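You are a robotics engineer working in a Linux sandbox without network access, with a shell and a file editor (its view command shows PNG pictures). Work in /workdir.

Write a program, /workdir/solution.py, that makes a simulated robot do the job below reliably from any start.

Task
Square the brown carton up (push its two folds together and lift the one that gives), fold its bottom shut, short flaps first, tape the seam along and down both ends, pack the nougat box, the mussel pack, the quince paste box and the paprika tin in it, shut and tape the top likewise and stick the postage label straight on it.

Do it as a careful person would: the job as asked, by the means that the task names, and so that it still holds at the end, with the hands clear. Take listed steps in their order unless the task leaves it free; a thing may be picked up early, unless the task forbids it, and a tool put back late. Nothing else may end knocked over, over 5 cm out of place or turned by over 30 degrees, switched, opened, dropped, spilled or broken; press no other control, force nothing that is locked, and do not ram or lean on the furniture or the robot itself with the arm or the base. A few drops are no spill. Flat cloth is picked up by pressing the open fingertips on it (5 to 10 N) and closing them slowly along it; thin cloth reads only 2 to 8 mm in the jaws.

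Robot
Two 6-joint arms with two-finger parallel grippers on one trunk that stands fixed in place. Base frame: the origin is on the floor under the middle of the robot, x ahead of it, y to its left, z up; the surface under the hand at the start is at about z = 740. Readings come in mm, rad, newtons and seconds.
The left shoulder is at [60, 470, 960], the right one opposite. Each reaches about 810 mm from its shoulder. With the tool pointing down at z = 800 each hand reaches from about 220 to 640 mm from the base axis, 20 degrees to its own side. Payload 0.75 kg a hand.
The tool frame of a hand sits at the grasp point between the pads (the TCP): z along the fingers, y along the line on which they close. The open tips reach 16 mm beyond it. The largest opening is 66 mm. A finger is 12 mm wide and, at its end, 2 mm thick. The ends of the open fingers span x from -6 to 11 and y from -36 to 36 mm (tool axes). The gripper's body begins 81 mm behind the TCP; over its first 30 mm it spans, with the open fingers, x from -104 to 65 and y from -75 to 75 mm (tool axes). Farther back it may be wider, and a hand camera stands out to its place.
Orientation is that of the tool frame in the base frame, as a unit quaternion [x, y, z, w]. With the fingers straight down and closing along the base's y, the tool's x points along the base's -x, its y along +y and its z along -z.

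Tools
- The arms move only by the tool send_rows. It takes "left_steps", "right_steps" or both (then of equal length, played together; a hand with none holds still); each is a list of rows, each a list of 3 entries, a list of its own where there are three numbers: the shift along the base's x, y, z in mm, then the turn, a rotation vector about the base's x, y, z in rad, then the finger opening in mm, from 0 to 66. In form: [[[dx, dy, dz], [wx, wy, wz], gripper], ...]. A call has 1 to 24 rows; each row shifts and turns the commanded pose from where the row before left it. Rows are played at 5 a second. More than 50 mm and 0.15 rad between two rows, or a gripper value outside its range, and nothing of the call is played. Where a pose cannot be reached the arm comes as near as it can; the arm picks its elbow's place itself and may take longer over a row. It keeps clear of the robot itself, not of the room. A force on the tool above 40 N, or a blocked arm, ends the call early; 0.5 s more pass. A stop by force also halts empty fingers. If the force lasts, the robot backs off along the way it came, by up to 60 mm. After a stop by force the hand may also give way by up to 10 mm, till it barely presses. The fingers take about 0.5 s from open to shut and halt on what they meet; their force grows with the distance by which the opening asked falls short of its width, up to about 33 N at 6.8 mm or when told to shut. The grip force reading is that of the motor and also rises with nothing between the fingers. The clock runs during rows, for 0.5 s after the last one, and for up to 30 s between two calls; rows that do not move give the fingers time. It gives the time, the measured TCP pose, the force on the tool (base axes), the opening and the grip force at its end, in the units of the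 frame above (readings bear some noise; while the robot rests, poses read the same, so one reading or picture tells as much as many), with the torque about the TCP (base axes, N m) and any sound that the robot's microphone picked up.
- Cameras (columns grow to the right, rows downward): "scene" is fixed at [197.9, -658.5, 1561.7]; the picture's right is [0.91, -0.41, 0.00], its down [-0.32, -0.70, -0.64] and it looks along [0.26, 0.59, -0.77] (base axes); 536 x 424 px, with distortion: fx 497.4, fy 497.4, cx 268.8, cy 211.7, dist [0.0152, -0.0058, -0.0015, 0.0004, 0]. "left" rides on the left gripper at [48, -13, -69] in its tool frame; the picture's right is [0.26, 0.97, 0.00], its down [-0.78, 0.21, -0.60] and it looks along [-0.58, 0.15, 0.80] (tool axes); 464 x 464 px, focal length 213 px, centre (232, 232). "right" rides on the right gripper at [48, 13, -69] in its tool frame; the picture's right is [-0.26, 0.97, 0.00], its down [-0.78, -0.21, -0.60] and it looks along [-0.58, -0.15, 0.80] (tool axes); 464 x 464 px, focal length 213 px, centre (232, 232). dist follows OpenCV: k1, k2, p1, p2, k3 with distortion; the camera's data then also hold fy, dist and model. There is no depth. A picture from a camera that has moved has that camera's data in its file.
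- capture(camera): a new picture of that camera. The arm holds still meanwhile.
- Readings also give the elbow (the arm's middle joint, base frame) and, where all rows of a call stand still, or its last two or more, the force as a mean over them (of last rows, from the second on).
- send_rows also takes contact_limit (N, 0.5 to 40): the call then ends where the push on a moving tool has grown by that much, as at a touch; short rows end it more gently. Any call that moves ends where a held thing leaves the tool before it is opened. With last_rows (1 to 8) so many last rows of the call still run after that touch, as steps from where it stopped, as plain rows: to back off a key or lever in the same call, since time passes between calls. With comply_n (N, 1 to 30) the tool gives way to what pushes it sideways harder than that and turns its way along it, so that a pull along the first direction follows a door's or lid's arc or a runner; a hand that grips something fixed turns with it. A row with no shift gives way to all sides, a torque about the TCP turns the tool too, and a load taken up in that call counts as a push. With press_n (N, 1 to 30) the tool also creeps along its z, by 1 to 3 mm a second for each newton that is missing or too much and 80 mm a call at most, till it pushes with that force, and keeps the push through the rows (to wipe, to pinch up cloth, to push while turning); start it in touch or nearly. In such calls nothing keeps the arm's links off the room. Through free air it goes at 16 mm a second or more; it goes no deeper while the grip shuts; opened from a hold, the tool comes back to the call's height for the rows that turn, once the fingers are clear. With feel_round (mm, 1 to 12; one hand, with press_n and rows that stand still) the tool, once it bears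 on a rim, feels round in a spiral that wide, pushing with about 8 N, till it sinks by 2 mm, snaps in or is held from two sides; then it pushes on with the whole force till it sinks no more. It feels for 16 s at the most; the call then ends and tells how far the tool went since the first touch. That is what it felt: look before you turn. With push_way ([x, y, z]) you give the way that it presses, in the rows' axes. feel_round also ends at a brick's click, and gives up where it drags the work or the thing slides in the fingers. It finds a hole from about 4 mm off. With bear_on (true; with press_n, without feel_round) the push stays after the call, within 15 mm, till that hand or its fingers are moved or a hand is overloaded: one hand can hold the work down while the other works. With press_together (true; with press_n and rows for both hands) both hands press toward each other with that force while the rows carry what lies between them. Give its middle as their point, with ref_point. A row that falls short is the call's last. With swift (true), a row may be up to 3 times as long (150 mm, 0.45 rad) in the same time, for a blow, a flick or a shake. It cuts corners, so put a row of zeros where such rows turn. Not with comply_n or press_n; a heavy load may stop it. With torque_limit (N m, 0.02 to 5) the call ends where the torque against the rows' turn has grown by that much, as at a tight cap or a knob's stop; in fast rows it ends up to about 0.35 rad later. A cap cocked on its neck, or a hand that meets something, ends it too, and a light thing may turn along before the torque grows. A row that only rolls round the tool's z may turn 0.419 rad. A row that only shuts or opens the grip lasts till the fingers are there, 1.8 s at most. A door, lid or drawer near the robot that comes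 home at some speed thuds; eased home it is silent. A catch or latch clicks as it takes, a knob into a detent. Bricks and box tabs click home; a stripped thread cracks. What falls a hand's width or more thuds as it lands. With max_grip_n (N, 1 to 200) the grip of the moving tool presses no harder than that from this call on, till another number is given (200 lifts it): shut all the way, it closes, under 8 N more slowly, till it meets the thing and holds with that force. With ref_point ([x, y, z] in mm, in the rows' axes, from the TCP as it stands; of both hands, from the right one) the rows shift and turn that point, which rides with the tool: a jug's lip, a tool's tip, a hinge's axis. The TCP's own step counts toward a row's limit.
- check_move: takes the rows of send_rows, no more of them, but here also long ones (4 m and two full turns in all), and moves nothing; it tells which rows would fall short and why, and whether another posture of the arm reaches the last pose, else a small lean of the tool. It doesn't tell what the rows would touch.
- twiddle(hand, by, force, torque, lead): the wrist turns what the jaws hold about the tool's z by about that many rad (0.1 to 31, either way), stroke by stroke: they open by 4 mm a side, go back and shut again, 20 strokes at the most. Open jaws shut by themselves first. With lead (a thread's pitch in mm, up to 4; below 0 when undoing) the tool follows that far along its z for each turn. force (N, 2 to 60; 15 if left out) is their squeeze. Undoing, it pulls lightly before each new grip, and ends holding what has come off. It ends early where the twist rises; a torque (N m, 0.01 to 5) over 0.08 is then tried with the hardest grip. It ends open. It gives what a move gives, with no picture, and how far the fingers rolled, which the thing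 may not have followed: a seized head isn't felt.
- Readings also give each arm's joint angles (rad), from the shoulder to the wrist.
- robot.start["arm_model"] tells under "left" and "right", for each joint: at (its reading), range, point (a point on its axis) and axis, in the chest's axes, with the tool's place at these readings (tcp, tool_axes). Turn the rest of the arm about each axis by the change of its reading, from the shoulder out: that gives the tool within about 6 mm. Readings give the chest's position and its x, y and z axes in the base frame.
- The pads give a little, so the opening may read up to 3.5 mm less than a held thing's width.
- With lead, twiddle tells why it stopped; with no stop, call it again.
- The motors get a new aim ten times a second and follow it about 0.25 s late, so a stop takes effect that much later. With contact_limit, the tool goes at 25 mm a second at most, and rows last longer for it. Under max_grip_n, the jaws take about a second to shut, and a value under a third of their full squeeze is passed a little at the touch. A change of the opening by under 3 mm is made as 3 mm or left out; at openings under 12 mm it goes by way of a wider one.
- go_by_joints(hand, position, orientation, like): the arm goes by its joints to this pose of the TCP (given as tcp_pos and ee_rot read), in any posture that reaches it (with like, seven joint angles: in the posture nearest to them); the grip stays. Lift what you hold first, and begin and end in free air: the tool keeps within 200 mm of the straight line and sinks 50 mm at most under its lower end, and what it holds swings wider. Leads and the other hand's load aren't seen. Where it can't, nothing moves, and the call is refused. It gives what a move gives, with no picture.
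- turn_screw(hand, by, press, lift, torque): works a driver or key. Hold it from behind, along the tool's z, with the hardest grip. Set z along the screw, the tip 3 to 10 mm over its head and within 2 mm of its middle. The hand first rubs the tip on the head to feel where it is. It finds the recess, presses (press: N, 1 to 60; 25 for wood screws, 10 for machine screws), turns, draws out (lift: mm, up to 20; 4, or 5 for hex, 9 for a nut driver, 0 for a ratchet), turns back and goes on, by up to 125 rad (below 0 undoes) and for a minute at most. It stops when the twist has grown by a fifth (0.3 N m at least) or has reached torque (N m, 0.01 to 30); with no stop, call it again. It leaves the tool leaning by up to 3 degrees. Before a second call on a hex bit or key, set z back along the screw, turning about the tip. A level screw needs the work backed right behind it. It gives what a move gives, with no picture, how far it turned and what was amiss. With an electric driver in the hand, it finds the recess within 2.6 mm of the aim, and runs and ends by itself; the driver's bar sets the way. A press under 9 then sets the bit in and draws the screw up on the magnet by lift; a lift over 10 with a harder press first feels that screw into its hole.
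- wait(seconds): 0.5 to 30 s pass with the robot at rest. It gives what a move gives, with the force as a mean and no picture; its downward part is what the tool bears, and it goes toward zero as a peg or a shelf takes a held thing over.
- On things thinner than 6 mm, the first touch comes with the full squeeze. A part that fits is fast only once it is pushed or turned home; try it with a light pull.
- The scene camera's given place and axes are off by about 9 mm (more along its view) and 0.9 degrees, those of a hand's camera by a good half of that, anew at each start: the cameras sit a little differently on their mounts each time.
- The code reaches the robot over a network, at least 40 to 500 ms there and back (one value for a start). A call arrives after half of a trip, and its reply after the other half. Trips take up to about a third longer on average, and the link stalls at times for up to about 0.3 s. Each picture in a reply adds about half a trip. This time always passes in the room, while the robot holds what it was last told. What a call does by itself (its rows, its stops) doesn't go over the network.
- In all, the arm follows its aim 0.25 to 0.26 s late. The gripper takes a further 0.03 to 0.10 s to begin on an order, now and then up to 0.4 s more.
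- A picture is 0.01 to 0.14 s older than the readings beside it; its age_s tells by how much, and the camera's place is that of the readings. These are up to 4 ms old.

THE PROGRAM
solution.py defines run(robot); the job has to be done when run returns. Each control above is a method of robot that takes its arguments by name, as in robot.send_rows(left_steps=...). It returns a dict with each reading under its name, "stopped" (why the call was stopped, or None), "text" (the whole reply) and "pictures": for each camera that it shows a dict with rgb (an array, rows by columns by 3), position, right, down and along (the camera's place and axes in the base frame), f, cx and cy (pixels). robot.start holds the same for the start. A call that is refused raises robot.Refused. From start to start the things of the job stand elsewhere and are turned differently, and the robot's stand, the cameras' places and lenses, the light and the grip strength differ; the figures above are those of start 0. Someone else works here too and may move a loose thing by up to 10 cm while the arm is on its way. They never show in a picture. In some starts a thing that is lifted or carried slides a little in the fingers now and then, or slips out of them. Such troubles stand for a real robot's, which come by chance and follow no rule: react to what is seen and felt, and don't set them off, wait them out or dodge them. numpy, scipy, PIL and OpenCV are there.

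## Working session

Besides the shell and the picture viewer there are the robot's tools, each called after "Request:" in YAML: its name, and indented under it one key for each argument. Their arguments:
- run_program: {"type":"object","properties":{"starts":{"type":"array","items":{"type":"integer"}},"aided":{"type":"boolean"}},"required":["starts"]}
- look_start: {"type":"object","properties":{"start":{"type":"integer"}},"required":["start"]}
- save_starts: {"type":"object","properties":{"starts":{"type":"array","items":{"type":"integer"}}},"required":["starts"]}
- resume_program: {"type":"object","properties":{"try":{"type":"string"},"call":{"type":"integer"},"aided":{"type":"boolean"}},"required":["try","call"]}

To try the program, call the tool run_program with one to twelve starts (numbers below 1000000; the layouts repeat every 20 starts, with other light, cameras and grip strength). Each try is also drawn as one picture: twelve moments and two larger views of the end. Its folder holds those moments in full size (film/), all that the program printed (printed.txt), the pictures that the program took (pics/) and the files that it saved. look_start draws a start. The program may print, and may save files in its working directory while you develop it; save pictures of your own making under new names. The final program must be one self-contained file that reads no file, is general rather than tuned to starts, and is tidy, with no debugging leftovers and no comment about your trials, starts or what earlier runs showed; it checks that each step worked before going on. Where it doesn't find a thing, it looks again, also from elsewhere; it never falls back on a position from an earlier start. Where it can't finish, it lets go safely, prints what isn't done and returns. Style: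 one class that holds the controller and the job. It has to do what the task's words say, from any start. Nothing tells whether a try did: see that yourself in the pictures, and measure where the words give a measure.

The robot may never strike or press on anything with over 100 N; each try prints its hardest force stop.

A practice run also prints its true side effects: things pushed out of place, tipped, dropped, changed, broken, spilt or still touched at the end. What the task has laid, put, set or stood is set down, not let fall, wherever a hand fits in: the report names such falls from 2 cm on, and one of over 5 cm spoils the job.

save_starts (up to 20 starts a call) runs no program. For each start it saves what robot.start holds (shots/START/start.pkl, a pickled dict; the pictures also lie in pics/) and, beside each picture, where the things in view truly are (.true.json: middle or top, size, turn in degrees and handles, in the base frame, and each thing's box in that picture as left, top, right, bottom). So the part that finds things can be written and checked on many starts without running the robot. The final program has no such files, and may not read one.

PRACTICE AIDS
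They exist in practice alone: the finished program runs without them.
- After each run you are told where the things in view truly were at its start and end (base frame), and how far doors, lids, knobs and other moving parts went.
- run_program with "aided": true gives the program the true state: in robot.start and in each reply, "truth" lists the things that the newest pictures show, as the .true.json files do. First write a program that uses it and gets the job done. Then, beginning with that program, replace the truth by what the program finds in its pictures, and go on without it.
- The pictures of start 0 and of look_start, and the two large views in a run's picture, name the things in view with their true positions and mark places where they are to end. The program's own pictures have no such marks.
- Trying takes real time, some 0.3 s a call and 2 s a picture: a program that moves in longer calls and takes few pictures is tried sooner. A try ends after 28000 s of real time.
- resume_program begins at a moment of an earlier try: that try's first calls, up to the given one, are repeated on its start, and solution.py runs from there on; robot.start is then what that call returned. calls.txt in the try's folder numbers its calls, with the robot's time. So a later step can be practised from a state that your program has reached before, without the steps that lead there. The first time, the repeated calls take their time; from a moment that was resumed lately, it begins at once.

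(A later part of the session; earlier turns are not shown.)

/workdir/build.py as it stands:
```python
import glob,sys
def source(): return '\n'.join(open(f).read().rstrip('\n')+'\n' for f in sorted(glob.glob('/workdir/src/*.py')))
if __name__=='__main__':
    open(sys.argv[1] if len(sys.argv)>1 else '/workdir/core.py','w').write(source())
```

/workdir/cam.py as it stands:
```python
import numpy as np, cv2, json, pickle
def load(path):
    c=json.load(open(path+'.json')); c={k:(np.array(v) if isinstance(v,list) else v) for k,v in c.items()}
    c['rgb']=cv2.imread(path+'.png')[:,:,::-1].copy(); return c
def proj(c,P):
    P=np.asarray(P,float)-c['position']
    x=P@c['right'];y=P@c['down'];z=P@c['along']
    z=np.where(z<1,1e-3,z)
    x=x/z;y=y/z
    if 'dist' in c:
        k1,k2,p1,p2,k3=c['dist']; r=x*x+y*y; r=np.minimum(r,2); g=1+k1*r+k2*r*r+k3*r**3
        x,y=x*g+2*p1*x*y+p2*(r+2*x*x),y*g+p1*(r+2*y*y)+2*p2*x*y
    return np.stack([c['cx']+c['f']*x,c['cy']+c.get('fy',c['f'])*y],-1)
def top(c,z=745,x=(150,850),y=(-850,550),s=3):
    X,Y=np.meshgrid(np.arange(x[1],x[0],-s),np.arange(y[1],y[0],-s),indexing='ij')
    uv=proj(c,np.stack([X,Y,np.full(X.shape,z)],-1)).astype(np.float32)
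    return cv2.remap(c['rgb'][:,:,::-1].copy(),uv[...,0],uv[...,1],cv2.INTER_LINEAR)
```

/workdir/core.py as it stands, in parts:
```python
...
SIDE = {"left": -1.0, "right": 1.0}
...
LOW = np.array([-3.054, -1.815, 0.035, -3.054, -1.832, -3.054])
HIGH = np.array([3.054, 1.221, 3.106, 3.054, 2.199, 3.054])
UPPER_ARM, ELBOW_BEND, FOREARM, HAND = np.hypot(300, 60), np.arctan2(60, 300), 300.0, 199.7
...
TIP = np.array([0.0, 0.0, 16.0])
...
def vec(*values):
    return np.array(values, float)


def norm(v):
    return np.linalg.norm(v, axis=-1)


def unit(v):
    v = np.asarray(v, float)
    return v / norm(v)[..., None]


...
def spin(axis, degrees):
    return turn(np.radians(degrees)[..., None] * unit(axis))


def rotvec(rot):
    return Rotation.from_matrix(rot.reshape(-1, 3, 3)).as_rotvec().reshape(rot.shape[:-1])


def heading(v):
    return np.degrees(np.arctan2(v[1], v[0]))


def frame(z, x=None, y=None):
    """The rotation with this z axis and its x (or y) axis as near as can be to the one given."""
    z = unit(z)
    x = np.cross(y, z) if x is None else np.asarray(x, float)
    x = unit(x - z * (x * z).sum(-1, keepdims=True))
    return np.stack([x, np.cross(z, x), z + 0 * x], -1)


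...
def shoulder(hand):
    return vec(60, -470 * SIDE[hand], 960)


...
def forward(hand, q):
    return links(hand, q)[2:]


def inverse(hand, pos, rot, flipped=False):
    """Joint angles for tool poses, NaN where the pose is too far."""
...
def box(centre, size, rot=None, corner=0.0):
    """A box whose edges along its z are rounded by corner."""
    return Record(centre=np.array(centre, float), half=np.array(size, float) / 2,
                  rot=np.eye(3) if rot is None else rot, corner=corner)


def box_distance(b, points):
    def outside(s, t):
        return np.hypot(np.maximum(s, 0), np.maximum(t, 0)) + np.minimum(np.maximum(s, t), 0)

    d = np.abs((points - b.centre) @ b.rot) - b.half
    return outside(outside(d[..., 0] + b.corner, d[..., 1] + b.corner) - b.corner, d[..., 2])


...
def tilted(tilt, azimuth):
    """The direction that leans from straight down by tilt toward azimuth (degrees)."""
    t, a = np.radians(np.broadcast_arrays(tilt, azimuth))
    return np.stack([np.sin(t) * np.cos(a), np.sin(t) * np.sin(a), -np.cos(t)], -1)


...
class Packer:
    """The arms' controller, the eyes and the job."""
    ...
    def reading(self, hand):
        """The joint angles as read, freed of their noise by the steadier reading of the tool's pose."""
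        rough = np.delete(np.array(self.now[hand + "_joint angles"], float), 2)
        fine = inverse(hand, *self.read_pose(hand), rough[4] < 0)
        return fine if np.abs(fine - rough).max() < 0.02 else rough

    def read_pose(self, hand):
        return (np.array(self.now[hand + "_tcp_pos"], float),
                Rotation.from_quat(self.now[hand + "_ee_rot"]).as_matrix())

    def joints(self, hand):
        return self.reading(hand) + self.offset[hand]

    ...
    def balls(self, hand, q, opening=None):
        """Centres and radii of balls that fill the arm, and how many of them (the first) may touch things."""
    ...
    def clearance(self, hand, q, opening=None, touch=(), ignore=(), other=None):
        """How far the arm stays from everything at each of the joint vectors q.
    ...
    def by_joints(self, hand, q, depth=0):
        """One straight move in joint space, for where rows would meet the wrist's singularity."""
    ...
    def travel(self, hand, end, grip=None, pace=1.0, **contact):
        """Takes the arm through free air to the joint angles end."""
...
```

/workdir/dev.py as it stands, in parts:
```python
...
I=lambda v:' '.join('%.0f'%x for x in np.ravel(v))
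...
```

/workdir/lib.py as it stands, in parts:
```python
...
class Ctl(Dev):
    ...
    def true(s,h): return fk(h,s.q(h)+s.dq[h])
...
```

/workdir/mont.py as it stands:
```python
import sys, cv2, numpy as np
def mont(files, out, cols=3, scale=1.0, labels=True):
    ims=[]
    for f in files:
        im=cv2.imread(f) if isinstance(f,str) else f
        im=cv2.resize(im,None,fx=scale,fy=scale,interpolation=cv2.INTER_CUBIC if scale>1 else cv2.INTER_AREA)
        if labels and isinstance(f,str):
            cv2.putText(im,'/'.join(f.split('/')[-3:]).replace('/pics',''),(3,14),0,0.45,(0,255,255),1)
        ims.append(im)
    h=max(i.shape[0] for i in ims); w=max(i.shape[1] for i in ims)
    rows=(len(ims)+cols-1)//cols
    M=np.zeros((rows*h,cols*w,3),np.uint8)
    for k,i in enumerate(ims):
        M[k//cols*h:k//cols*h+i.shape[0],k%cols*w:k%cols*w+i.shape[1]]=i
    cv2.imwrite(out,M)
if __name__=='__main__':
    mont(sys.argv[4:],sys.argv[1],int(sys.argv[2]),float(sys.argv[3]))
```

View /workdir/start0/pics/000_scene.png

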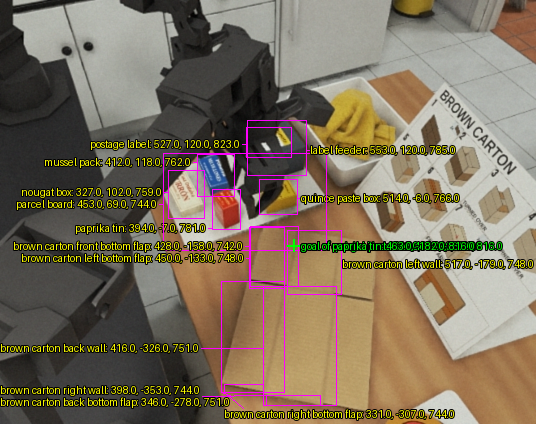

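```bash
cd /workdir; ls shots/0 shots/0/*; python3 - <<'E'
import json,glob,pickle
f=glob.glob('shots/0/**/*scene*.true.json',recursive=True)[0]
for t in json.load(open(f))['things']: print(t)
s=pickle.load(open('shots/0/start.pkl','rb'))
print(s.keys())
for c,p in s['pictures'].items(): print(c,{k:v for k,v in p.items() if k!='rgb'})
E
cat lay.py; cat an2.py an3.py
```

```text
shots/0/start.pkl

shots/0:
pics
start.pkl

shots/0/pics:
000_left.json
000_left.png
000_left.true.json
000_right.json
000_right.png
000_right.true.json
000_scene.json
000_scene.png
000_scene.true.json
{'name': 'brown carton', 'centre': [498.0, -206.0, 742.0], 'size': [210.0, 96.0, 4.0], 'yaw': -124.0, 'tilt': 0, 'foot_top_z': [740.0, 743.0]}
{'name': 'nougat box', 'centre': [327.0, 102.0, 759.0], 'size': [135.0, 52.0, 22.0], 'yaw': -87.0, 'tilt': 0, 'foot_top_z': [748.0, 770.0], 'box': [168, 170, 204, 218]}
{'name': 'brown carton inside', 'top': [463.0, -182.0, 816.0], 'size': [198.0, 133.0], 'yaw': -124.0}
{'name': 'mussel pack', 'centre': [412.0, 118.0, 762.0], 'size': [100.0, 56.0, 28.0], 'yaw': -92.0, 'tilt': 0, 'foot_top_z': [748.0, 776.0], 'box': [197, 154, 234, 196]}
{'name': 'quince paste box', 'centre': [514.0, -6.0, 766.0], 'size': [50.0, 70.0, 36.0], 'yaw': -93.0, 'tilt': 0, 'foot_top_z': [748.0, 784.0], 'box': [259, 179, 297, 214]}
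{'name': 'paprika tin', 'centre': [394.0, -7.0, 781.0], 'size': [48.0, 38.0, 66.0], 'yaw': -83.0, 'tilt': 0, 'foot_top_z': [748.0, 814.0], 'box': [212, 189, 240, 229]}
{'name': 'postage label', 'centre': [527.0, 120.0, 823.0], 'size': [76.0, 114.0, 0.0], 'yaw': -89.0, 'tilt': 0, 'foot_top_z': [822.0, 824.0], 'box': [246, 127, 291, 157]}
{'name': 'parcel board', 'centre': [453.0, 69.0, 744.0], 'size': [235.0, 330.0, 8.0], 'yaw': -89.0, 'tilt': 0, 'foot_top_z': [740.0, 748.0], 'box': [163, 153, 326, 250]}
{'name': 'label feeder', 'centre': [553.0, 120.0, 785.0], 'size': [120.0, 118.0, 75.0], 'yaw': -89.0, 'tilt': 0, 'foot_top_z': [748.0, 823.0], 'box': [247, 120, 306, 175]}
{'name': 'brown carton back bottom flap', 'centre': [346.0, -278.0, 751.0], 'handles': [[303.0, -290.0, 751.0]], 'moves': 'turns', 'axis': [-0.56, -0.83, 0.0], 'pivot': [377.0, -299.0, 751.0], 'now': 0.0, 'shut_open': [90.0, 0.0], 'box': [221, 281, 284, 392]}
{'name': 'brown carton right bottom flap', 'centre': [331.0, -307.0, 744.0], 'handles': [[320.0, -272.0, 743.0]], 'moves': 'turns', 'axis': [0.56, 0.82, -0.03], 'pivot': [361.0, -328.0, 744.0], 'now': -0.0, 'shut_open': [90.0, 0.0], 'box': [224, 384, 263, 392]}
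{'name': 'brown carton back wall', 'centre': [416.0, -326.0, 751.0], 'moves': 'turns', 'axis': [-0.83, 0.56, 0.0], 'pivot': [357.0, -412.0, 749.0], 'now': 178.0, 'shut_open': [90.0, 0.0], 'box': [263, 286, 336, 405]}
{'name': 'brown carton left bottom flap', 'centre': [450.0, -133.0, 748.0], 'handles': [[413.0, -136.0, 749.0]], 'moves': 'turns', 'axis': [-0.56, -0.82, 0.03], 'pivot': [480.0, -154.0, 748.0], 'now': 0.0, 'shut_open': [90.0, 0.0], 'box': [250, 226, 298, 286]}
{'name': 'brown carton front bottom flap', 'centre': [428.0, -158.0, 742.0], 'handles': [[424.0, -114.0, 742.0]], 'moves': 'turns', 'axis': [0.56, 0.83, 0.0], 'pivot': [458.0, -179.0, 742.0], 'now': 0.0, 'shut_open': [90.0, 0.0], 'box': [249, 227, 284, 288]}
{'name': 'brown carton right wall', 'centre': [398.0, -353.0, 744.0], 'moves': 'turns', 'axis': [-0.83, 0.56, 0.0], 'pivot': [439.0, -293.0, 743.0], 'now': 2.0, 'shut_open': [90.0, 0.0], 'box': [266, 395, 320, 405]}
{'name': 'brown carton left wall', 'centre': [517.0, -179.0, 748.0], 'moves': 'turns', 'axis': [-0.83, 0.56, 0.0], 'pivot': [476.0, -239.0, 749.0], 'now': 2.0, 'shut_open': [90.0, 0.0], 'box': [287, 230, 341, 294]}
dict_keys(['stopped', 'text', 't', 'left_tcp_pos', 'left_ee_rot', 'left_force', 'left_moment', 'left_finger_gap', 'left_grasp_force', 'left_joint angles', 'left_elbow', 'right_tcp_pos', 'right_ee_rot', 'right_force', 'right_moment', 'right_finger_gap', 'right_grasp_force', 'right_joint angles', 'right_elbow', 'chest position', 'chest axes', 'pictures', 'arm_model'])
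scene {'position': array([ 197.9, -658.5, 1561.7]), 'right': array([ 0.9115, -0.4112,  0.    ]), 'down': array([-0.3151, -0.6985, -0.6425]), 'along': array([ 0.2642,  0.5857, -0.7663]), 'f': 497.4, 'cx': 268.8, 'cy': 211.7, 'fy': 497.4, 'dist': array([ 0.0152, -0.0058, -0.0015,  0.0004,  0.    ]), 'model': 'radial', 'age_s': 0.114}
right {'position': array([ 303.3, -215. , 1147.8]), 'right': array([ 0.2543,  0.9671, -0.0082]), 'down': array([ 0.7801, -0.2002,  0.5927]), 'along': array([ 0.5716, -0.1571, -0.8054]), 'f': 213.1, 'cx': 232.0, 'cy': 232.0, 'age_s': 0.117}
left {'position': array([ 348. ,  124.7, 1031.1]), 'right': array([-0.2552,  0.9668,  0.0127]), 'down': array([0.7823, 0.1987, 0.5904]), 'along': array([ 0.5684,  0.1605, -0.8069]), 'f': 213.1, 'cx': 232.0, 'cy': 232.0, 'age_s': 0.124}
from lib import *
from mont import mont
from tr import things
import cam
ims=[]
for s in range(20):
    c=cam.load(f'shots/{s}/pics/000_scene'); st=3.4
    a,b=np.meshgrid(np.arange(520,-800,-st),np.arange(900,50,-st)); P=np.stack([b,a,np.full_like(a,740)],-1)
    uv=cam.proj(c,P.reshape(-1,3)).reshape(*a.shape,2).astype('f'); im=cv2.remap(cv2.imread(f'shots/{s}/pics/000_scene.png'),uv[...,0],uv[...,1],1)
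    px=lambda p:(int((520-p[1])/st),int((900-p[0])/st))
    T=things(s); T=T if isinstance(T,dict) else {t['name']:t for t in T}
    for n,t in T.items():
        if 'size' in t and 'centre' in t:
            R=Rz(np.radians(t['yaw']))[:2,:2]; w,h=t['size'][:2]; C=[(-w/2,-h/2),(w/2,-h/2),(w/2,h/2),(-w/2,h/2)]
            if n=='brown carton': C=[(-105,-121),(250,-121),(250,121),(-105,121)]
            cv2.polylines(im,[np.array([px(t['centre'][:2]+R@A(*k)) for k in C])],True,(255,0,0),1)
    for r in (600,720): cv2.circle(im,px((60,470)),int(r/st),(0,200,0),1)
    cv2.line(im,px((900,0)),px((0,0)),(0,0,255),1); cv2.line(im,px((400,600)),px((400,-900)),(0,0,255),1); cv2.putText(im,str(s),(3,18),0,.6,(0,255,255),2); ims.append(im)
mont(ims,'v/a.png',5,1)
from lib import *
from cam import proj
from mont import mont
from scipy.optimize import least_squares
from scipy.ndimage import map_coordinates
import itertools
def pert(c,Rt,pt,x):
    dR=Rt@rv(x[3:])@Rt.T
    c2=dict(c); c2['position']=pt+x[:3]+dR@(c['position']-pt)
    for k in('right','down','along'): c2[k]=dR@c[k]
    return c2
def box(t): return np.array(t['centre'],float),Rz(np.radians(t['yaw'])),np.array(t['size'],float)/2
def hidden(eye,P,boxes):
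    H=np.zeros(len(P),bool)
    for c,R,s in boxes:
        o=(eye-c)@R; d=(P-eye)@R; d[np.abs(d)<1e-9]=1e-9; s=np.maximum(s-.7,.01)
        a=(-s-o)/d; b=(s-o)/d; t0=np.minimum(a,b).max(1); t1=np.maximum(a,b).min(1)
        H|=(t0<t1)&(t0<.995)&(t1>0)
    return H
def samples(b,eye,step=8,inset=3,toponly=False):
    c,R,s=b; P=[];T=[]
    for ax in range(3):
        for u,v in itertools.product((-1,1),repeat=2):
            o=np.zeros(3); o[(ax+1)%3]=u; o[(ax+2)%3]=v
            if toponly and o[2]!=1: continue
            if s[ax]<inset: continue
            for t in np.arange(-s[ax]+inset,s[ax]-inset,step):
                p=o*s; p[ax]=t; P.append(c+R@p); T.append(R[:,ax])
    return np.array(P),np.array(T)
out={}; ims=[]
for s in (6,):
    D=pickle.load(open(f'runs/006_start{s}/cal.pkl','rb'))
    TT={}
    for d in D:
        for t in d['truth']: TT[t['name']]=t
    for d in D:
        h=d['h']; c=d['pic']; pt=np.array(d['st'][h+'_tcp_pos']); Rt=Rot.from_quat(d['st'][h+'_ee_rot']).as_matrix()
        names=('nougat box','mussel pack','quince paste box','paprika tin','postage label','parcel board','tape gun board')
        B=[box(TT[n]) for n in names]; eye=c['position']
        S=[samples(b,eye,5 if 'board' not in n else 8,3 if 'board' not in n else 22,'board' in n or 'label' in n) for b,n in zip(B,names)]
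        P=np.vstack([x[0] for x in S]); T=np.vstack([x[1] for x in S])
        v=~hidden(eye,P,B+[box(TT['label feeder']),box(TT['red tape gun'])])&((P-eye)@c['along']>40); P=P[v];T=T[v]
        lab=cv2.GaussianBlur(cv2.cvtColor(c['rgb'],cv2.COLOR_RGB2LAB).astype(np.float32)*np.float32([.6,1.5,1.5]),(0,0),.8)
        gx=cv2.Sobel(lab,cv2.CV_32F,1,0)/8; gy=cv2.Sobel(lab,cv2.CV_32F,0,1)/8
        fing=cv2.dilate((cv2.blur(c['rgb'].max(2),(3,3))<48).astype(np.uint8),np.ones((7,7)))
        def grad(uv,n):
            m=uv.astype(np.float32)
            a=cv2.remap(gx,m[...,0],m[...,1],cv2.INTER_LINEAR); b=cv2.remap(gy,m[...,0],m[...,1],cv2.INTER_LINEAR)
            g=np.linalg.norm(a*n[...,:1]+b*n[...,1:],axis=-1); t=np.linalg.norm(a*n[...,1:]-b*n[...,:1],axis=-1)
            return np.maximum(g-t,0)*(cv2.remap(fing,m[...,0],m[...,1],cv2.INTER_NEAREST,borderValue=1)==0)
        def un(x):
            c2=pert(c,Rt,pt,x); uv=proj(c2,P); t=proj(c2,P+T)-uv; t/=np.linalg.norm(t,axis=1)[:,None]+1e-9
            return uv,t[:,::-1]*[1,-1]
        def refine(x):
            for Rr in (10,7,5,3,2,2):
                uv,n=un(x); k=np.arange(-Rr,Rr+.1,.25)
                g=grad(uv[:,None]+n[:,None]*k[None,:,None],n[:,None]); i=(g*np.exp(-(k/Rr)**2)).argmax(1); gm=g[np.arange(len(g)),i]; w=np.minimum(gm,8)/8*(gm>2)
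                tg=uv+n*k[i][:,None]
                x=least_squares(lambda x:np.r_[((proj(pert(c,Rt,pt,x),P)-tg)*n).sum(1)*w,x[:3]/10,x[3:]*5],x,loss='cauchy',f_scale=max(Rr/4,.6),x_scale=[5]*3+[.02]*3,max_nfev=8).x
            uv,n=un(x); return x,np.minimum(grad(uv[:,None],n[:,None]),8).sum()/8
        cand=[]
        for a in itertools.product(np.radians(np.arange(-7,7.1,1.)),np.radians(np.arange(-7,7.1,1.)),np.radians([-4,-2,0,2,4])):
            x=np.r_[0,0,0,a]; uv,n=un(x); cand.append((np.minimum(grad(uv[:,None],n[:,None]),8).sum(),x))
        cand.sort(key=lambda a:-a[0])
        x,sc=max((refine(a[1]) for a in cand[:4]),key=lambda a:a[1])
        uv,n=un(x); ins=((uv>0)&(uv<463)).all(1); ins[ins]&=fing[uv[ins,1].astype(int),uv[ins,0].astype(int)]==0
        if sc<120 or sc/ins.sum()<.6: continue
        print(s,h[0],int(sc),round(sc/ins.sum(),2),'dp',x[:3].round(0),'tool',np.degrees(x[3:]).round(1),'base',np.degrees(Rt@x[3:]).round(1),'q',d['qc'].round(1))
        out.setdefault((s,h),[]).append((d,x))
pickle.dump(out,open('v/camfit.pkl','wb'))
from lib import *
from scipy.optimize import least_squares
out=pickle.load(open('v/camfit.pkl','rb'))
def gtau(h,q):
    p,R,Jm,E,W=fk(h,q,True); S=A(60,-470*SG[h],960)
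    ms=[(1.2,(S+E)/2,2),(1.0,(E+W)/2,4),(.9,W+R[:,2]*70,6)]
    pt=[S,S,E,W,W,W]; t=np.zeros(6)
    for m,c,n in ms:
        for j in range(n): t[j]+=Jm[3:,j]@np.cross((c-pt[j])/1000,A(0,0,-9.81*m))
    return t
for (s,h),L in out.items():
    Q=[np.array(d['st'][h+'_joint angles'])[[0,1,3,4,5,6]] for d,x in L]; G=[gtau(h,q) for q in Q]
    Sg=[np.tanh((d['qc']-d['q0'])/.03) for d,x in L]
    def res(y,mode):
        r=[]
        for (d,x),q,g,sg in zip(L,Q,G,Sg):
            pt=np.array(d['st'][h+'_tcp_pos']); Rt=Rot.from_quat(d['st'][h+'_ee_rot']).as_matrix()
            cam=Rt.T@(d['pic']['position']-pt)
            Rtrue=Rt@rv(x[3:]); ctrue=pt+x[:3]+Rtrue@cam
            dq=y[:6].copy()
            if mode>=1: dq+=y[12:18]*g
            if mode>=2: dq+=y[18:24]*sg
            p,R=fk(h,q+dq); c=p+R@(cam+y[6:9]); R=R@rv(y[9:12])
            r.append(np.r_[c-ctrue,np.degrees(lg(R@Rtrue.T))*4])
        return np.r_[np.concatenate(r),y[:6]/.05,y[6:9]/4,y[9:12]/.01,y[12:18]/.02,y[18:24]/.01]
    for mode in (0,1,2):
        r=least_squares(res,np.zeros(24),args=(mode,),loss='soft_l1',f_scale=2,x_scale=[.01]*6+[3]*3+[.01]*15); y=r.x
        e=res(y,mode)[:-24].reshape(-1,6)
        print(s,h[0],len(L),'m',mode,'rms mm',e[:,:3].std(0).round(1),'deg',(e[:,3:].std(0)/4).round(2),'dq',np.degrees(y[:6]).round(1),'cam',y[6:9].round(1),np.degrees(y[9:12]).round(1),*(['g',np.degrees(y[12:18]).round(2)]*(mode>0)),*(['bl',np.degrees(y[18:]).round(2)]*(mode>1)))
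```

```bash
cd /workdir; for r in runs/*; do n=$(ls $r/pics 2>/dev/null | grep -c png); echo -n "$(basename $r):$n "; done; echo; ls runs/077_start6 runs/077_start6/pics | head -60; cat runs/077_start6/pics/$(ls runs/077_start6/pics | grep right.json | head -1); cat mont.py cam.py
```

```text
003_start4:0 004_start28:0 004_start4:0 004_start8:0 005_start4:0 006_start6:0 007_start6:0 008_start6:0 009_start6:0 010_start6:0 011_start6:0 012_start6:0 013_start6:0 014_start6:0 015_start6:0 016_start6:0 017_start6:0 018_start6:0 019_start6:0 020_start6:0 021_start6:0 022_start6:0 023_start6:0 024_start6:0 025_start6:0 026_start6:0 027_start6:0 028_start6:0 029_start6:0 030_start6:0 031_start6:0 032_start6:0 033_start11:0 033_start23:0 033_start6:0 034_start6:0 035_start6:0 036_start6:0 037_start6:0 038_start6:0 039_start6:0 040_start6:0 041_start6:0 042_start6:0 043_start6:0 044_start6:0 045_start6:0 046_start6:0 047_start6:0 048_start6:0 049_start6:0 050_start6:0 051_start6:0 052_start6:0 053_start6:0 054_start6:0 055_start6:0 056_start6:0 057_start6:0 058_start6:0 059_start6:0 060_start6:0 061_start6:0 062_start6:0 063_start6:0 064_start6:0 065_start6:0 066_start6:0 067_start6:0 068_start6:0 069_start6:0 070_start6:0 071_start6:0 072_start6:0 073_start6:0 074_start6:14 075_start6:21 076_start6:5 077_start6:11 078_start6:15 079_start6:16 
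runs/077_start6:
calls.txt
ck_244.80.pkl
ck_259.00.pkl
ck_356.60.pkl
film
film.png
log.txt
pics
printed.txt
solution.py

runs/077_start6/pics:
206_scene.json
206_scene.png
213_scene.json
213_scene.png
220_scene.json
220_scene.png
222_scene.json
222_scene.png
224_scene.json
224_scene.png
227_scene.json
227_scene.png
229_scene.json
229_scene.png
230_right.json
230_right.png
295_scene.json
295_scene.png
297_right.json
297_right.png
300_right.json
300_right.png
{"position": [355.9, -250.1, 1099.0], "right": [0.8467, -0.494, -0.1978], "down": [-0.5197, -0.8474, -0.1085], "along": [-0.114, 0.1946, -0.9743], "f": 213.1, "cx": 232.0, "cy": 232.0, "age_s": 0.021}import sys, cv2, numpy as np
def mont(files, out, cols=3, scale=1.0, labels=True):
    ims=[]
    for f in files:
        im=cv2.imread(f) if isinstance(f,str) else f
        im=cv2.resize(im,None,fx=scale,fy=scale,interpolation=cv2.INTER_CUBIC if scale>1 else cv2.INTER_AREA)
        if labels and isinstance(f,str):
            cv2.putText(im,'/'.join(f.split('/')[-3:]).replace('/pics',''),(3,14),0,0.45,(0,255,255),1)
        ims.append(im)
    h=max(i.shape[0] for i in ims); w=max(i.shape[1] for i in ims)
    rows=(len(ims)+cols-1)//cols
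    M=np.zeros((rows*h,cols*w,3),np.uint8)
    for k,i in enumerate(ims):
        M[k//cols*h:k//cols*h+i.shape[0],k%cols*w:k%cols*w+i.shape[1]]=i
    cv2.imwrite(out,M)
if __name__=='__main__':
    mont(sys.argv[4:],sys.argv[1],int(sys.argv[2]),float(sys.argv[3]))
import numpy as np, cv2, json, pickle
def load(path):
    c=json.load(open(path+'.json')); c={k:(np.array(v) if isinstance(v,list) else v) for k,v in c.items()}
    c['rgb']=cv2.imread(path+'.png')[:,:,::-1].copy(); return c
def proj(c,P):
    P=np.asarray(P,float)-c['position']
    x=P@c['right'];y=P@c['down'];z=P@c['along']
    z=np.where(z<1,1e-3,z)
    x=x/z;y=y/z
    if 'dist' in c:
        k1,k2,p1,p2,k3=c['dist']; r=x*x+y*y; r=np.minimum(r,2); g=1+k1*r+k2*r*r+k3*r**3
        x,y=x*g+2*p1*x*y+p2*(r+2*x*x),y*g+p1*(r+2*y*y)+2*p2*x*y
    return np.stack([c['cx']+c['f']*x,c['cy']+c.get('fy',c['f'])*y],-1)
def top(c,z=745,x=(150,850),y=(-850,550),s=3):
    X,Y=np.meshgrid(np.arange(x[1],x[0],-s),np.arange(y[1],y[0],-s),indexing='ij')
    uv=proj(c,np.stack([X,Y,np.full(X.shape,z)],-1)).astype(np.float32)
    return cv2.remap(c['rgb'][:,:,::-1].copy(),uv[...,0],uv[...,1],cv2.INTER_LINEAR)
```

```bash
cd /workdir; python3 mont.py v/a.png 3 1.0 runs/077_start6/pics/{206_scene,220_scene,230_right,297_right}.png $(ls runs/074_start6/pics/*right.png | head -1) $(ls runs/075_start6/pics/*scene.png | head -1)
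```

```text
(no output)
```

View /workdir/v/a.png

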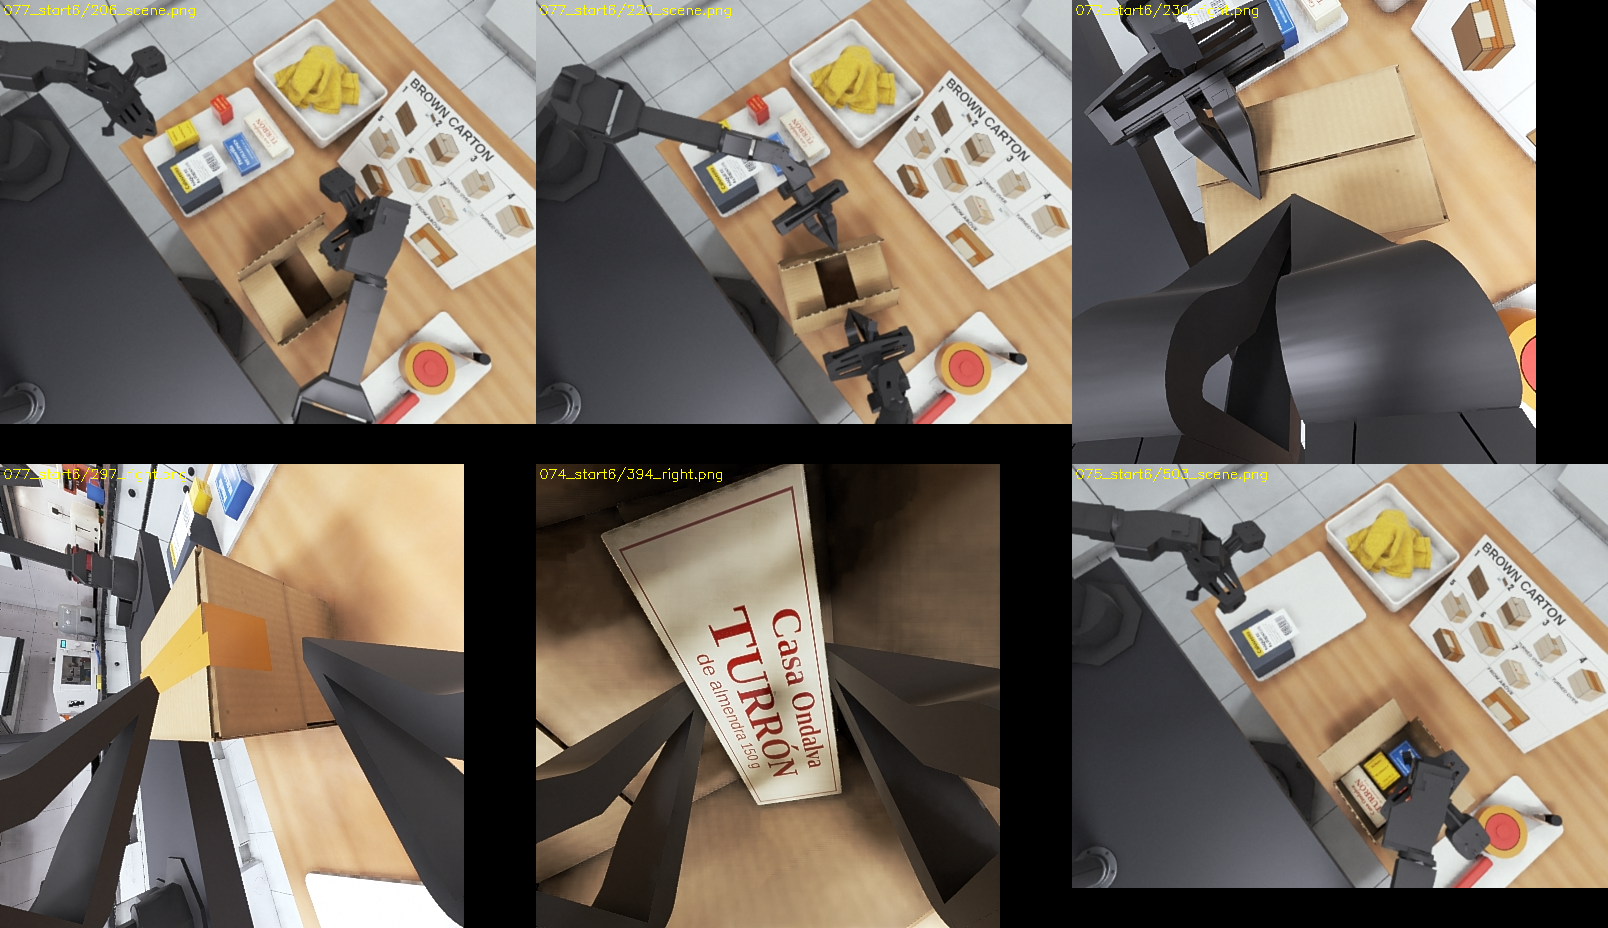

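```bash
cd /workdir
python3 - <<'E'
import json,glob,pickle,numpy as np
for s in range(20):
    st=pickle.load(open(f'shots/{s}/start.pkl','rb')); T={}
    for f in glob.glob(f'shots/{s}/pics/*.true.json'):
        for t in json.load(open(f))['things']: T[t['name']]=t
    g=lambda n:(' '.join('%4.0f'%v for v in T[n]['centre'][:2]+[T[n]['yaw']]) if n in T else '   ?    ?    ?')
    print(s,'chest',st['chest position'][2],'cam',st['pictures']['scene']['position'].round(),'C',g('brown carton'),'B',g('parcel board'),'F',g('label feeder'),'G',g('red tape gun'),'GB',g('tape gun board'),T['parcel board']['foot_top_z'][0])
    if s==6: print([T[n] for n in T if 'gun' in n])
E
```

```text
0 chest 959.9 cam [ 198. -658. 1562.] C  498 -206 -124 B  453   69  -89 F  553  120  -89 G    ?    ?    ? GB    ?    ?    ? 740.0
1 chest 960.0 cam [ 177.  118. 1696.] C  490 -156  -72 B  469  125  -89 F  569  176  -89 G    ?    ?    ? GB    ?    ?    ? 740.0
2 chest 959.9 cam [ 207.  -46. 1824.] C  450 -105  -74 B  391  215   -9 F  357  323   -9 G    ?    ?    ? GB    ?    ?    ? 740.0
3 chest 960.2 cam [  90.  155. 2062.] C  474 -138 -100 B  508  123  -89 F    ?    ?    ? G    ?    ?    ? GB    ?    ?    ? 740.0
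4 chest 960.0 cam [ -80.   52. 2017.] C  343 -103  -78 B  411  180  -89 F  511  232  -89 G    ?    ?    ? GB    ?    ?    ? 740.0Traceback (most recent call last):
  File "<stdin>", line 7, in <module>
KeyError: 'parcel board'
```

```bash
cd /workdir; cat > design.py <<'E'
exec(open('/workdir/dev.py').read())
rng=np.random.default_rng(1)
def mount(h):
    s=SIDE[h]; along=unit(vec(-.58,-.15*s,.80)); right=unit(vec(-.26*s,.97,0)); right=unit(right-along*(right@along))
    return vec(48,13*s,-69),np.column_stack([right,np.cross(along,right),along])
def view(h,eye,tgt,roll):
    cp,cR=mount(h); R=frame(tgt-eye,y=-X+0*tgt)@spin(Z,roll)@cR.T; return eye-R@cp,R
W={'a':box((600,0,780),(2000,2400,170)),'b':box((800,0,850),(400,2400,330)),'s':box((0,0,730),(350,1400,200))}
class F: pass
def room(h,q):
    d=F(); d.load={h:np.zeros((0,4))}; d.grip={h:66}; c,r,_=Packer.balls(d,h,q); return np.min([(box_distance(b,c)-r).min(-1) for b in W.values()],0)
def Jcam(h,q):
    cp,cR=mount(h); p,R=forward(h,np.vstack([q,q+1e-5*np.eye(6)])); c=p+R@cp
    J=np.zeros((6,18)); J[:3,:6]=(c[1:]-c[0]).T/1e-5; J[3:,:6]=rotvec(R[1:]@R[0].T).T/1e-5
    J[:3,6:9]=R[0]; J[3:,9:12]=R[0]; J[:3,12:15]=np.eye(3); J[3:,15:]=np.eye(3); r=c[0]-vec(400,0,740); J[:3,15:]=np.cross(np.eye(3),r).T
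    return J
def Jtcp(h,q):
    p,R=forward(h,np.vstack([q,q+1e-5*np.eye(6)])); c=p+R@TIP; J=np.zeros((3,18)); J[:,:6]=(c[1:]-c[0]).T/1e-5; J[:,12:15]=np.eye(3); J[:,15:]=np.cross(np.eye(3),c[0]-vec(400,0,740)).T; return J
for h,ey,ty in (('left',(-100,400),(-200,200)),('right',(-600,50),(-500,100))):
    n=6000; eye=np.column_stack([rng.integers(5,11,n)*50,rng.integers(ey[0]//50,ey[1]//50+1,n)*50,rng.integers(20,24,n)*50]).astype(float)
    tg=np.column_stack([rng.integers(8,13,n)*50,rng.integers(ty[0]//50,ty[1]//50+1,n)*50,np.full(n,740)]).astype(float); ro=rng.integers(-5,7,n)*30.
    P,R=view(h,eye,tg,ro); q=inverse(h,P,R); ok=~np.isnan(q).any(1); q[~ok]=0
    ok&=(np.minimum(q-LOW,HIGH-q).min(1)>.25)&(q[:,2]>ELBOW_BEND+.5)&(q[:,4]>.35)&(room(h,q)>25)&(unit(tg-eye)[:,2]<-.75)&(norm(tg-eye)<430)&(np.abs(q[:,3])<1.6)
    idx=np.flatnonzero(ok); print(h,len(idx))
    Wt=np.diag([1/1.5]*3+[1/.005]*3); H=[(Wt@Jcam(h,q[i])).T@(Wt@Jcam(h,q[i])) for i in idx]; H=np.array(H)
    H0=np.diag(1/np.r_[[.04]*6,[4]*3,[.006]*3,[30]*3,[.1]*3]**2)
    m=600; wp=np.column_stack([rng.uniform(280,520,m),rng.uniform(*ty,m),rng.uniform(760,950,m)]); wR=frame(tilted(rng.uniform(0,55,m),heading(np.moveaxis(wp-shoulder(h),-1,0))+rng.uniform(-50,50,m)),x=-Z+.01*X)@spin(Z,rng.uniform(-180,180,m)); wq=inverse(h,wp,wR); wq=wq[~np.isnan(wq).any(1)][:100]
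    M=np.mean([Jtcp(h,x).T@Jtcp(h,x) for x in wq],0)
    sel=list(rng.integers(len(idx),size=9))
    for it in range(4):
        for k in range(9):
            Hs=H0+H[sel].sum(0)-H[sel[k]]; c=np.einsum('nij,ji->n',np.linalg.inv(Hs+H),M); sel[k]=int(c.argmin())
    print('rms',np.sqrt(c.min()), 'dq sd',np.degrees(np.sqrt(np.diag(np.linalg.inv(H0+H[sel].sum(0)))[:6])))
    for i in sorted(idx[sel],key=lambda i:q[i,5]): print(I(eye[i]),'|',I(tg[i,:2]),'|',ro[i],q[i])
E
python3 design.py
```

```text
left 884
rms 1.4156903191865948 dq sd [1.73 0.33 0.22 0.14 0.12 0.36]
350 0 1000 | 450 200 | 0.0 [ 1.27  0.71  1.27 -1.08  1.47 -2.18]
350 0 1000 | 450 200 | 0.0 [ 1.27  0.71  1.27 -1.08  1.47 -2.18]
300 400 1050 | 400 150 | -30.0 [ 0.61 -0.63  2.59 -0.59  0.48 -1.51]
300 0 1000 | 400 -200 | -30.0 [ 1.33  0.62  1.29 -0.91  1.03 -0.79]
400 50 1000 | 400 -150 | 150.0 [0.64 0.85 1.03 1.12 1.42 0.41]
400 50 1000 | 400 -150 | 150.0 [0.64 0.85 1.03 1.12 1.42 0.41]
350 50 1000 | 400 200 | 150.0 [0.83 0.83 0.78 0.17 1.94 1.2 ]
500 350 1000 | 450 200 | 30.0 [0.07 0.21 2.05 1.29 0.78 1.62]
250 100 1000 | 450 200 | 90.0 [ 1.09  0.01  2.12 -0.55  0.53  2.5 ]
right 1146
rms 1.3819811359223098 dq sd [1.73 0.22 0.18 0.12 0.12 0.36]
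350 0 1000 | 450 -200 | 0.0 [ 1.27  0.71  1.27 -1.08  1.47 -2.18]
350 0 1000 | 450 -200 | 0.0 [ 1.27  0.71  1.27 -1.08  1.47 -2.18]
400 -150 1000 | 500 50 | 30.0 [ 1.    0.32  1.81 -1.07  0.66 -0.78]
350 -100 1000 | 400 100 | 150.0 [ 0.76  0.65  1.1   0.5   1.49 -0.2 ]
350 -150 1000 | 500 0 | -120.0 [0.54 0.28 2.04 1.57 0.78 0.01]
250 -350 1000 | 450 -450 | 120.0 [ 0.91  0.11  2.19 -0.72  1.54  0.02]
500 -400 1050 | 400 -200 | -90.0 [-0.15  0.52  1.55  1.1   1.72  0.95]
500 -300 1000 | 400 -500 | -90.0 [0.25 0.46 1.36 0.07 1.55 1.74]
250 -600 1050 | 450 -500 | 30.0 [-0.88 -0.77  2.82  1.37  0.62  1.8 ]
```

```bash
cd /workdir; cat > sv.py <<'E'
def mount(h):
    s=SIDE[h]; along=unit(vec(-.58,-.15*s,.80)); right=unit(vec(-.26*s,.97,0)); right=unit(right-along*(right@along))
    return vec(48,13*s,-69),np.column_stack([right,np.cross(along,right),along])
SURVEY={'left':[(350,0,1000,450,200,0),(300,400,1050,400,150,-30),(300,0,1000,400,-200,-30),(330,100,1120,560,0,0),(380,50,1000,400,-150,150),(350,50,1000,400,200,150),(350,220,1120,500,150,60),(500,350,1000,450,200,30),(250,100,1000,450,200,90),(330,250,1150,480,150,0)],
'right':[(350,0,1000,450,-200,0),(400,-150,1000,500,50,30),(350,-100,1000,400,100,150),(350,-150,1000,500,0,-120),(250,-350,1000,450,-450,120),(500,-400,1050,400,-200,-90),(480,-300,1000,400,-500,-90),(250,-600,1050,450,-500,30),(330,-450,1130,520,-400,0),(330,-200,1130,520,-200,0)]}
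def survey(d):
    d.verbose=False; d.world['clutter']=box((600,0,780),(2000,2400,170)); d.world['back']=box((800,0,850),(400,2400,330)); D=[]
    park={h:inverse(h,vec(280,-560*SIDE[h],1050),frame(-Z,x=-X)) for h in SIDE}
    def shot(c):
        r=d.call('capture',camera=c); p=r['pictures'][c]
        D.append(dict(cam=c,pic=p,q={h:d.reading(h) for h in SIDE},slip={h:d.slip[h].copy() for h in SIDE},pose={h:d.read_pose(h) for h in SIDE},truth=r.get('truth')))
    for h in SIDE: d.by_joints(h,d.joints(h)); 
    d.travel('right',park['right'])
    for h in SIDE:
        cp,cR=mount(h)
        for v in SURVEY[h]:
            eye=vec(*v[:3]); R=frame(vec(*v[3:5],TABLE)-eye,y=-X)@spin(Z,v[5])@cR.T; q=inverse(h,eye-R@cp,R)
            say(h,v,q,d.clearance(h,q)); d.travel(h,q); shot(h)
        d.travel(h,park[h])
    shot('scene'); pickle.dump(D,open('survey.pkl','wb')); print(d.now['t'])
E
cat > solution.py <<'E'
for f in ('dev','sv'): exec(open('/workdir/%s.py'%f).read())
def run(robot):
    d=Dev(robot); survey(d)
E
cat > fake0.py <<'E'
import sys,pickle,glob,numpy as np
exec(open('/workdir/solution.py').read())
class Fake:
    class Refused(Exception): pass
    def __init__(s): s.start=pickle.load(open('/workdir/shots/%s/start.pkl'%sys.argv[1],'rb'))
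def call(s,name,**kw):
    s.n+=1; r=dict(s.now); r['stopped']=None
    if name=='go_by_joints': print('by joints')
    for h in SIDE:
        p,R=forward(h,s.aim[h]); r[h+'_tcp_pos']=p.tolist(); r[h+'_ee_rot']=Rotation.from_matrix(R).as_quat().tolist(); r[h+'_joint angles']=np.insert(s.aim[h],2,0).tolist()
    s.now=r; return r
Dev.call=call
_log=sys.stdout
import os; os.chdir('/tmp')
run(Fake())
E
time python3 fake0.py 0
```

```text
by joints
by joints
left (350, 0, 1000, 450, 200, 0) [ 1.27  0.71  1.27 -1.08  1.47 -2.18] 34.63793260760974
left (300, 400, 1050, 400, 150, -30) [ 0.61 -0.63  2.59 -0.59  0.48 -1.51] 60.0
left (300, 0, 1000, 400, -200, -30) [ 1.33  0.62  1.29 -0.91  1.03 -0.79] 39.203167401337396
left (330, 100, 1120, 560, 0, 0) [ 1.23  0.19  1.79 -1.35  1.02 -1.29] 60.0
left (380, 50, 1000, 400, -150, 150) [0.66 0.75 1.19 1.13 1.32 0.34] 33.07196061404818
left (350, 50, 1000, 400, 200, 150) [0.83 0.83 0.78 0.17 1.94 1.2 ] 35.70920143926469
left (350, 220, 1120, 500, 150, 60) [ 0.59 -0.28  2.25  0.86  0.27  1.65] 60.0
left (500, 350, 1000, 450, 200, 30) [0.07 0.21 2.05 1.29 0.78 1.62] 38.12480302818028
left (250, 100, 1000, 450, 200, 90) [ 1.09  0.01  2.12 -0.55  0.53  2.5 ] 36.65288524264463
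left (330, 250, 1150, 480, 150, 0) [ 1.01 -0.32  2.17 -1.05  0.82 -1.69] 60.0
right (350, 0, 1000, 450, -200, 0) [ 1.27  0.71  1.27 -1.08  1.47 -2.18] 34.63793260760974
right (400, -150, 1000, 500, 50, 30) [ 1.    0.32  1.81 -1.07  0.66 -0.78] 39.20316740133751
right (350, -100, 1000, 400, 100, 150) [ 0.76  0.65  1.1   0.5   1.49 -0.2 ] 36.46626926746933
right (350, -150, 1000, 500, 0, -120) [0.54 0.28 2.04 1.57 0.78 0.01] 33.69765676124007
right (250, -350, 1000, 450, -450, 120) [ 0.91  0.11  2.19 -0.72  1.54  0.02] 41.01955598760253
right (500, -400, 1050, 400, -200, -90) [-0.15  0.52  1.55  1.1   1.72  0.95] 26.86802121480889
right (480, -300, 1000, 400, -500, -90) [0.27 0.38 1.48 0.05 1.47 1.72] 46.02937653678862
right (250, -600, 1050, 450, -500, 30) [-0.88 -0.77  2.82  1.37  0.62  1.8 ] 60.0
right (330, -450, 1130, 520, -400, 0) [ 0.13 -0.74  2.57 -0.26  0.22 -2.97] 60.0
right (330, -200, 1130, 520, -200, 0) [ 1.12 -0.12  2.1  -1.25  1.   -1.62] 60.0
0.0
real	0m0.534s
user	0m0.659s
sys	0m0.044s
```

```bash
cd /workdir; sed -i 's/(350,220,1120,500,150,60)/(380,220,1120,450,100,120)/; s/(330,-450,1130,520,-400,0)/(330,-450,1130,500,-400,-60)/' sv.py; python3 fake0.py 0 | grep -E "1120, 450|-450, 1130"
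```

```text
left (380, 220, 1120, 450, 100, 120) [0.34 0.13 1.71 0.9  1.3  0.79] 60.0
right (330, -450, 1130, 500, -400, -60) [-0.44 -0.46  2.35  1.07  1.12  0.88] 60.0
```

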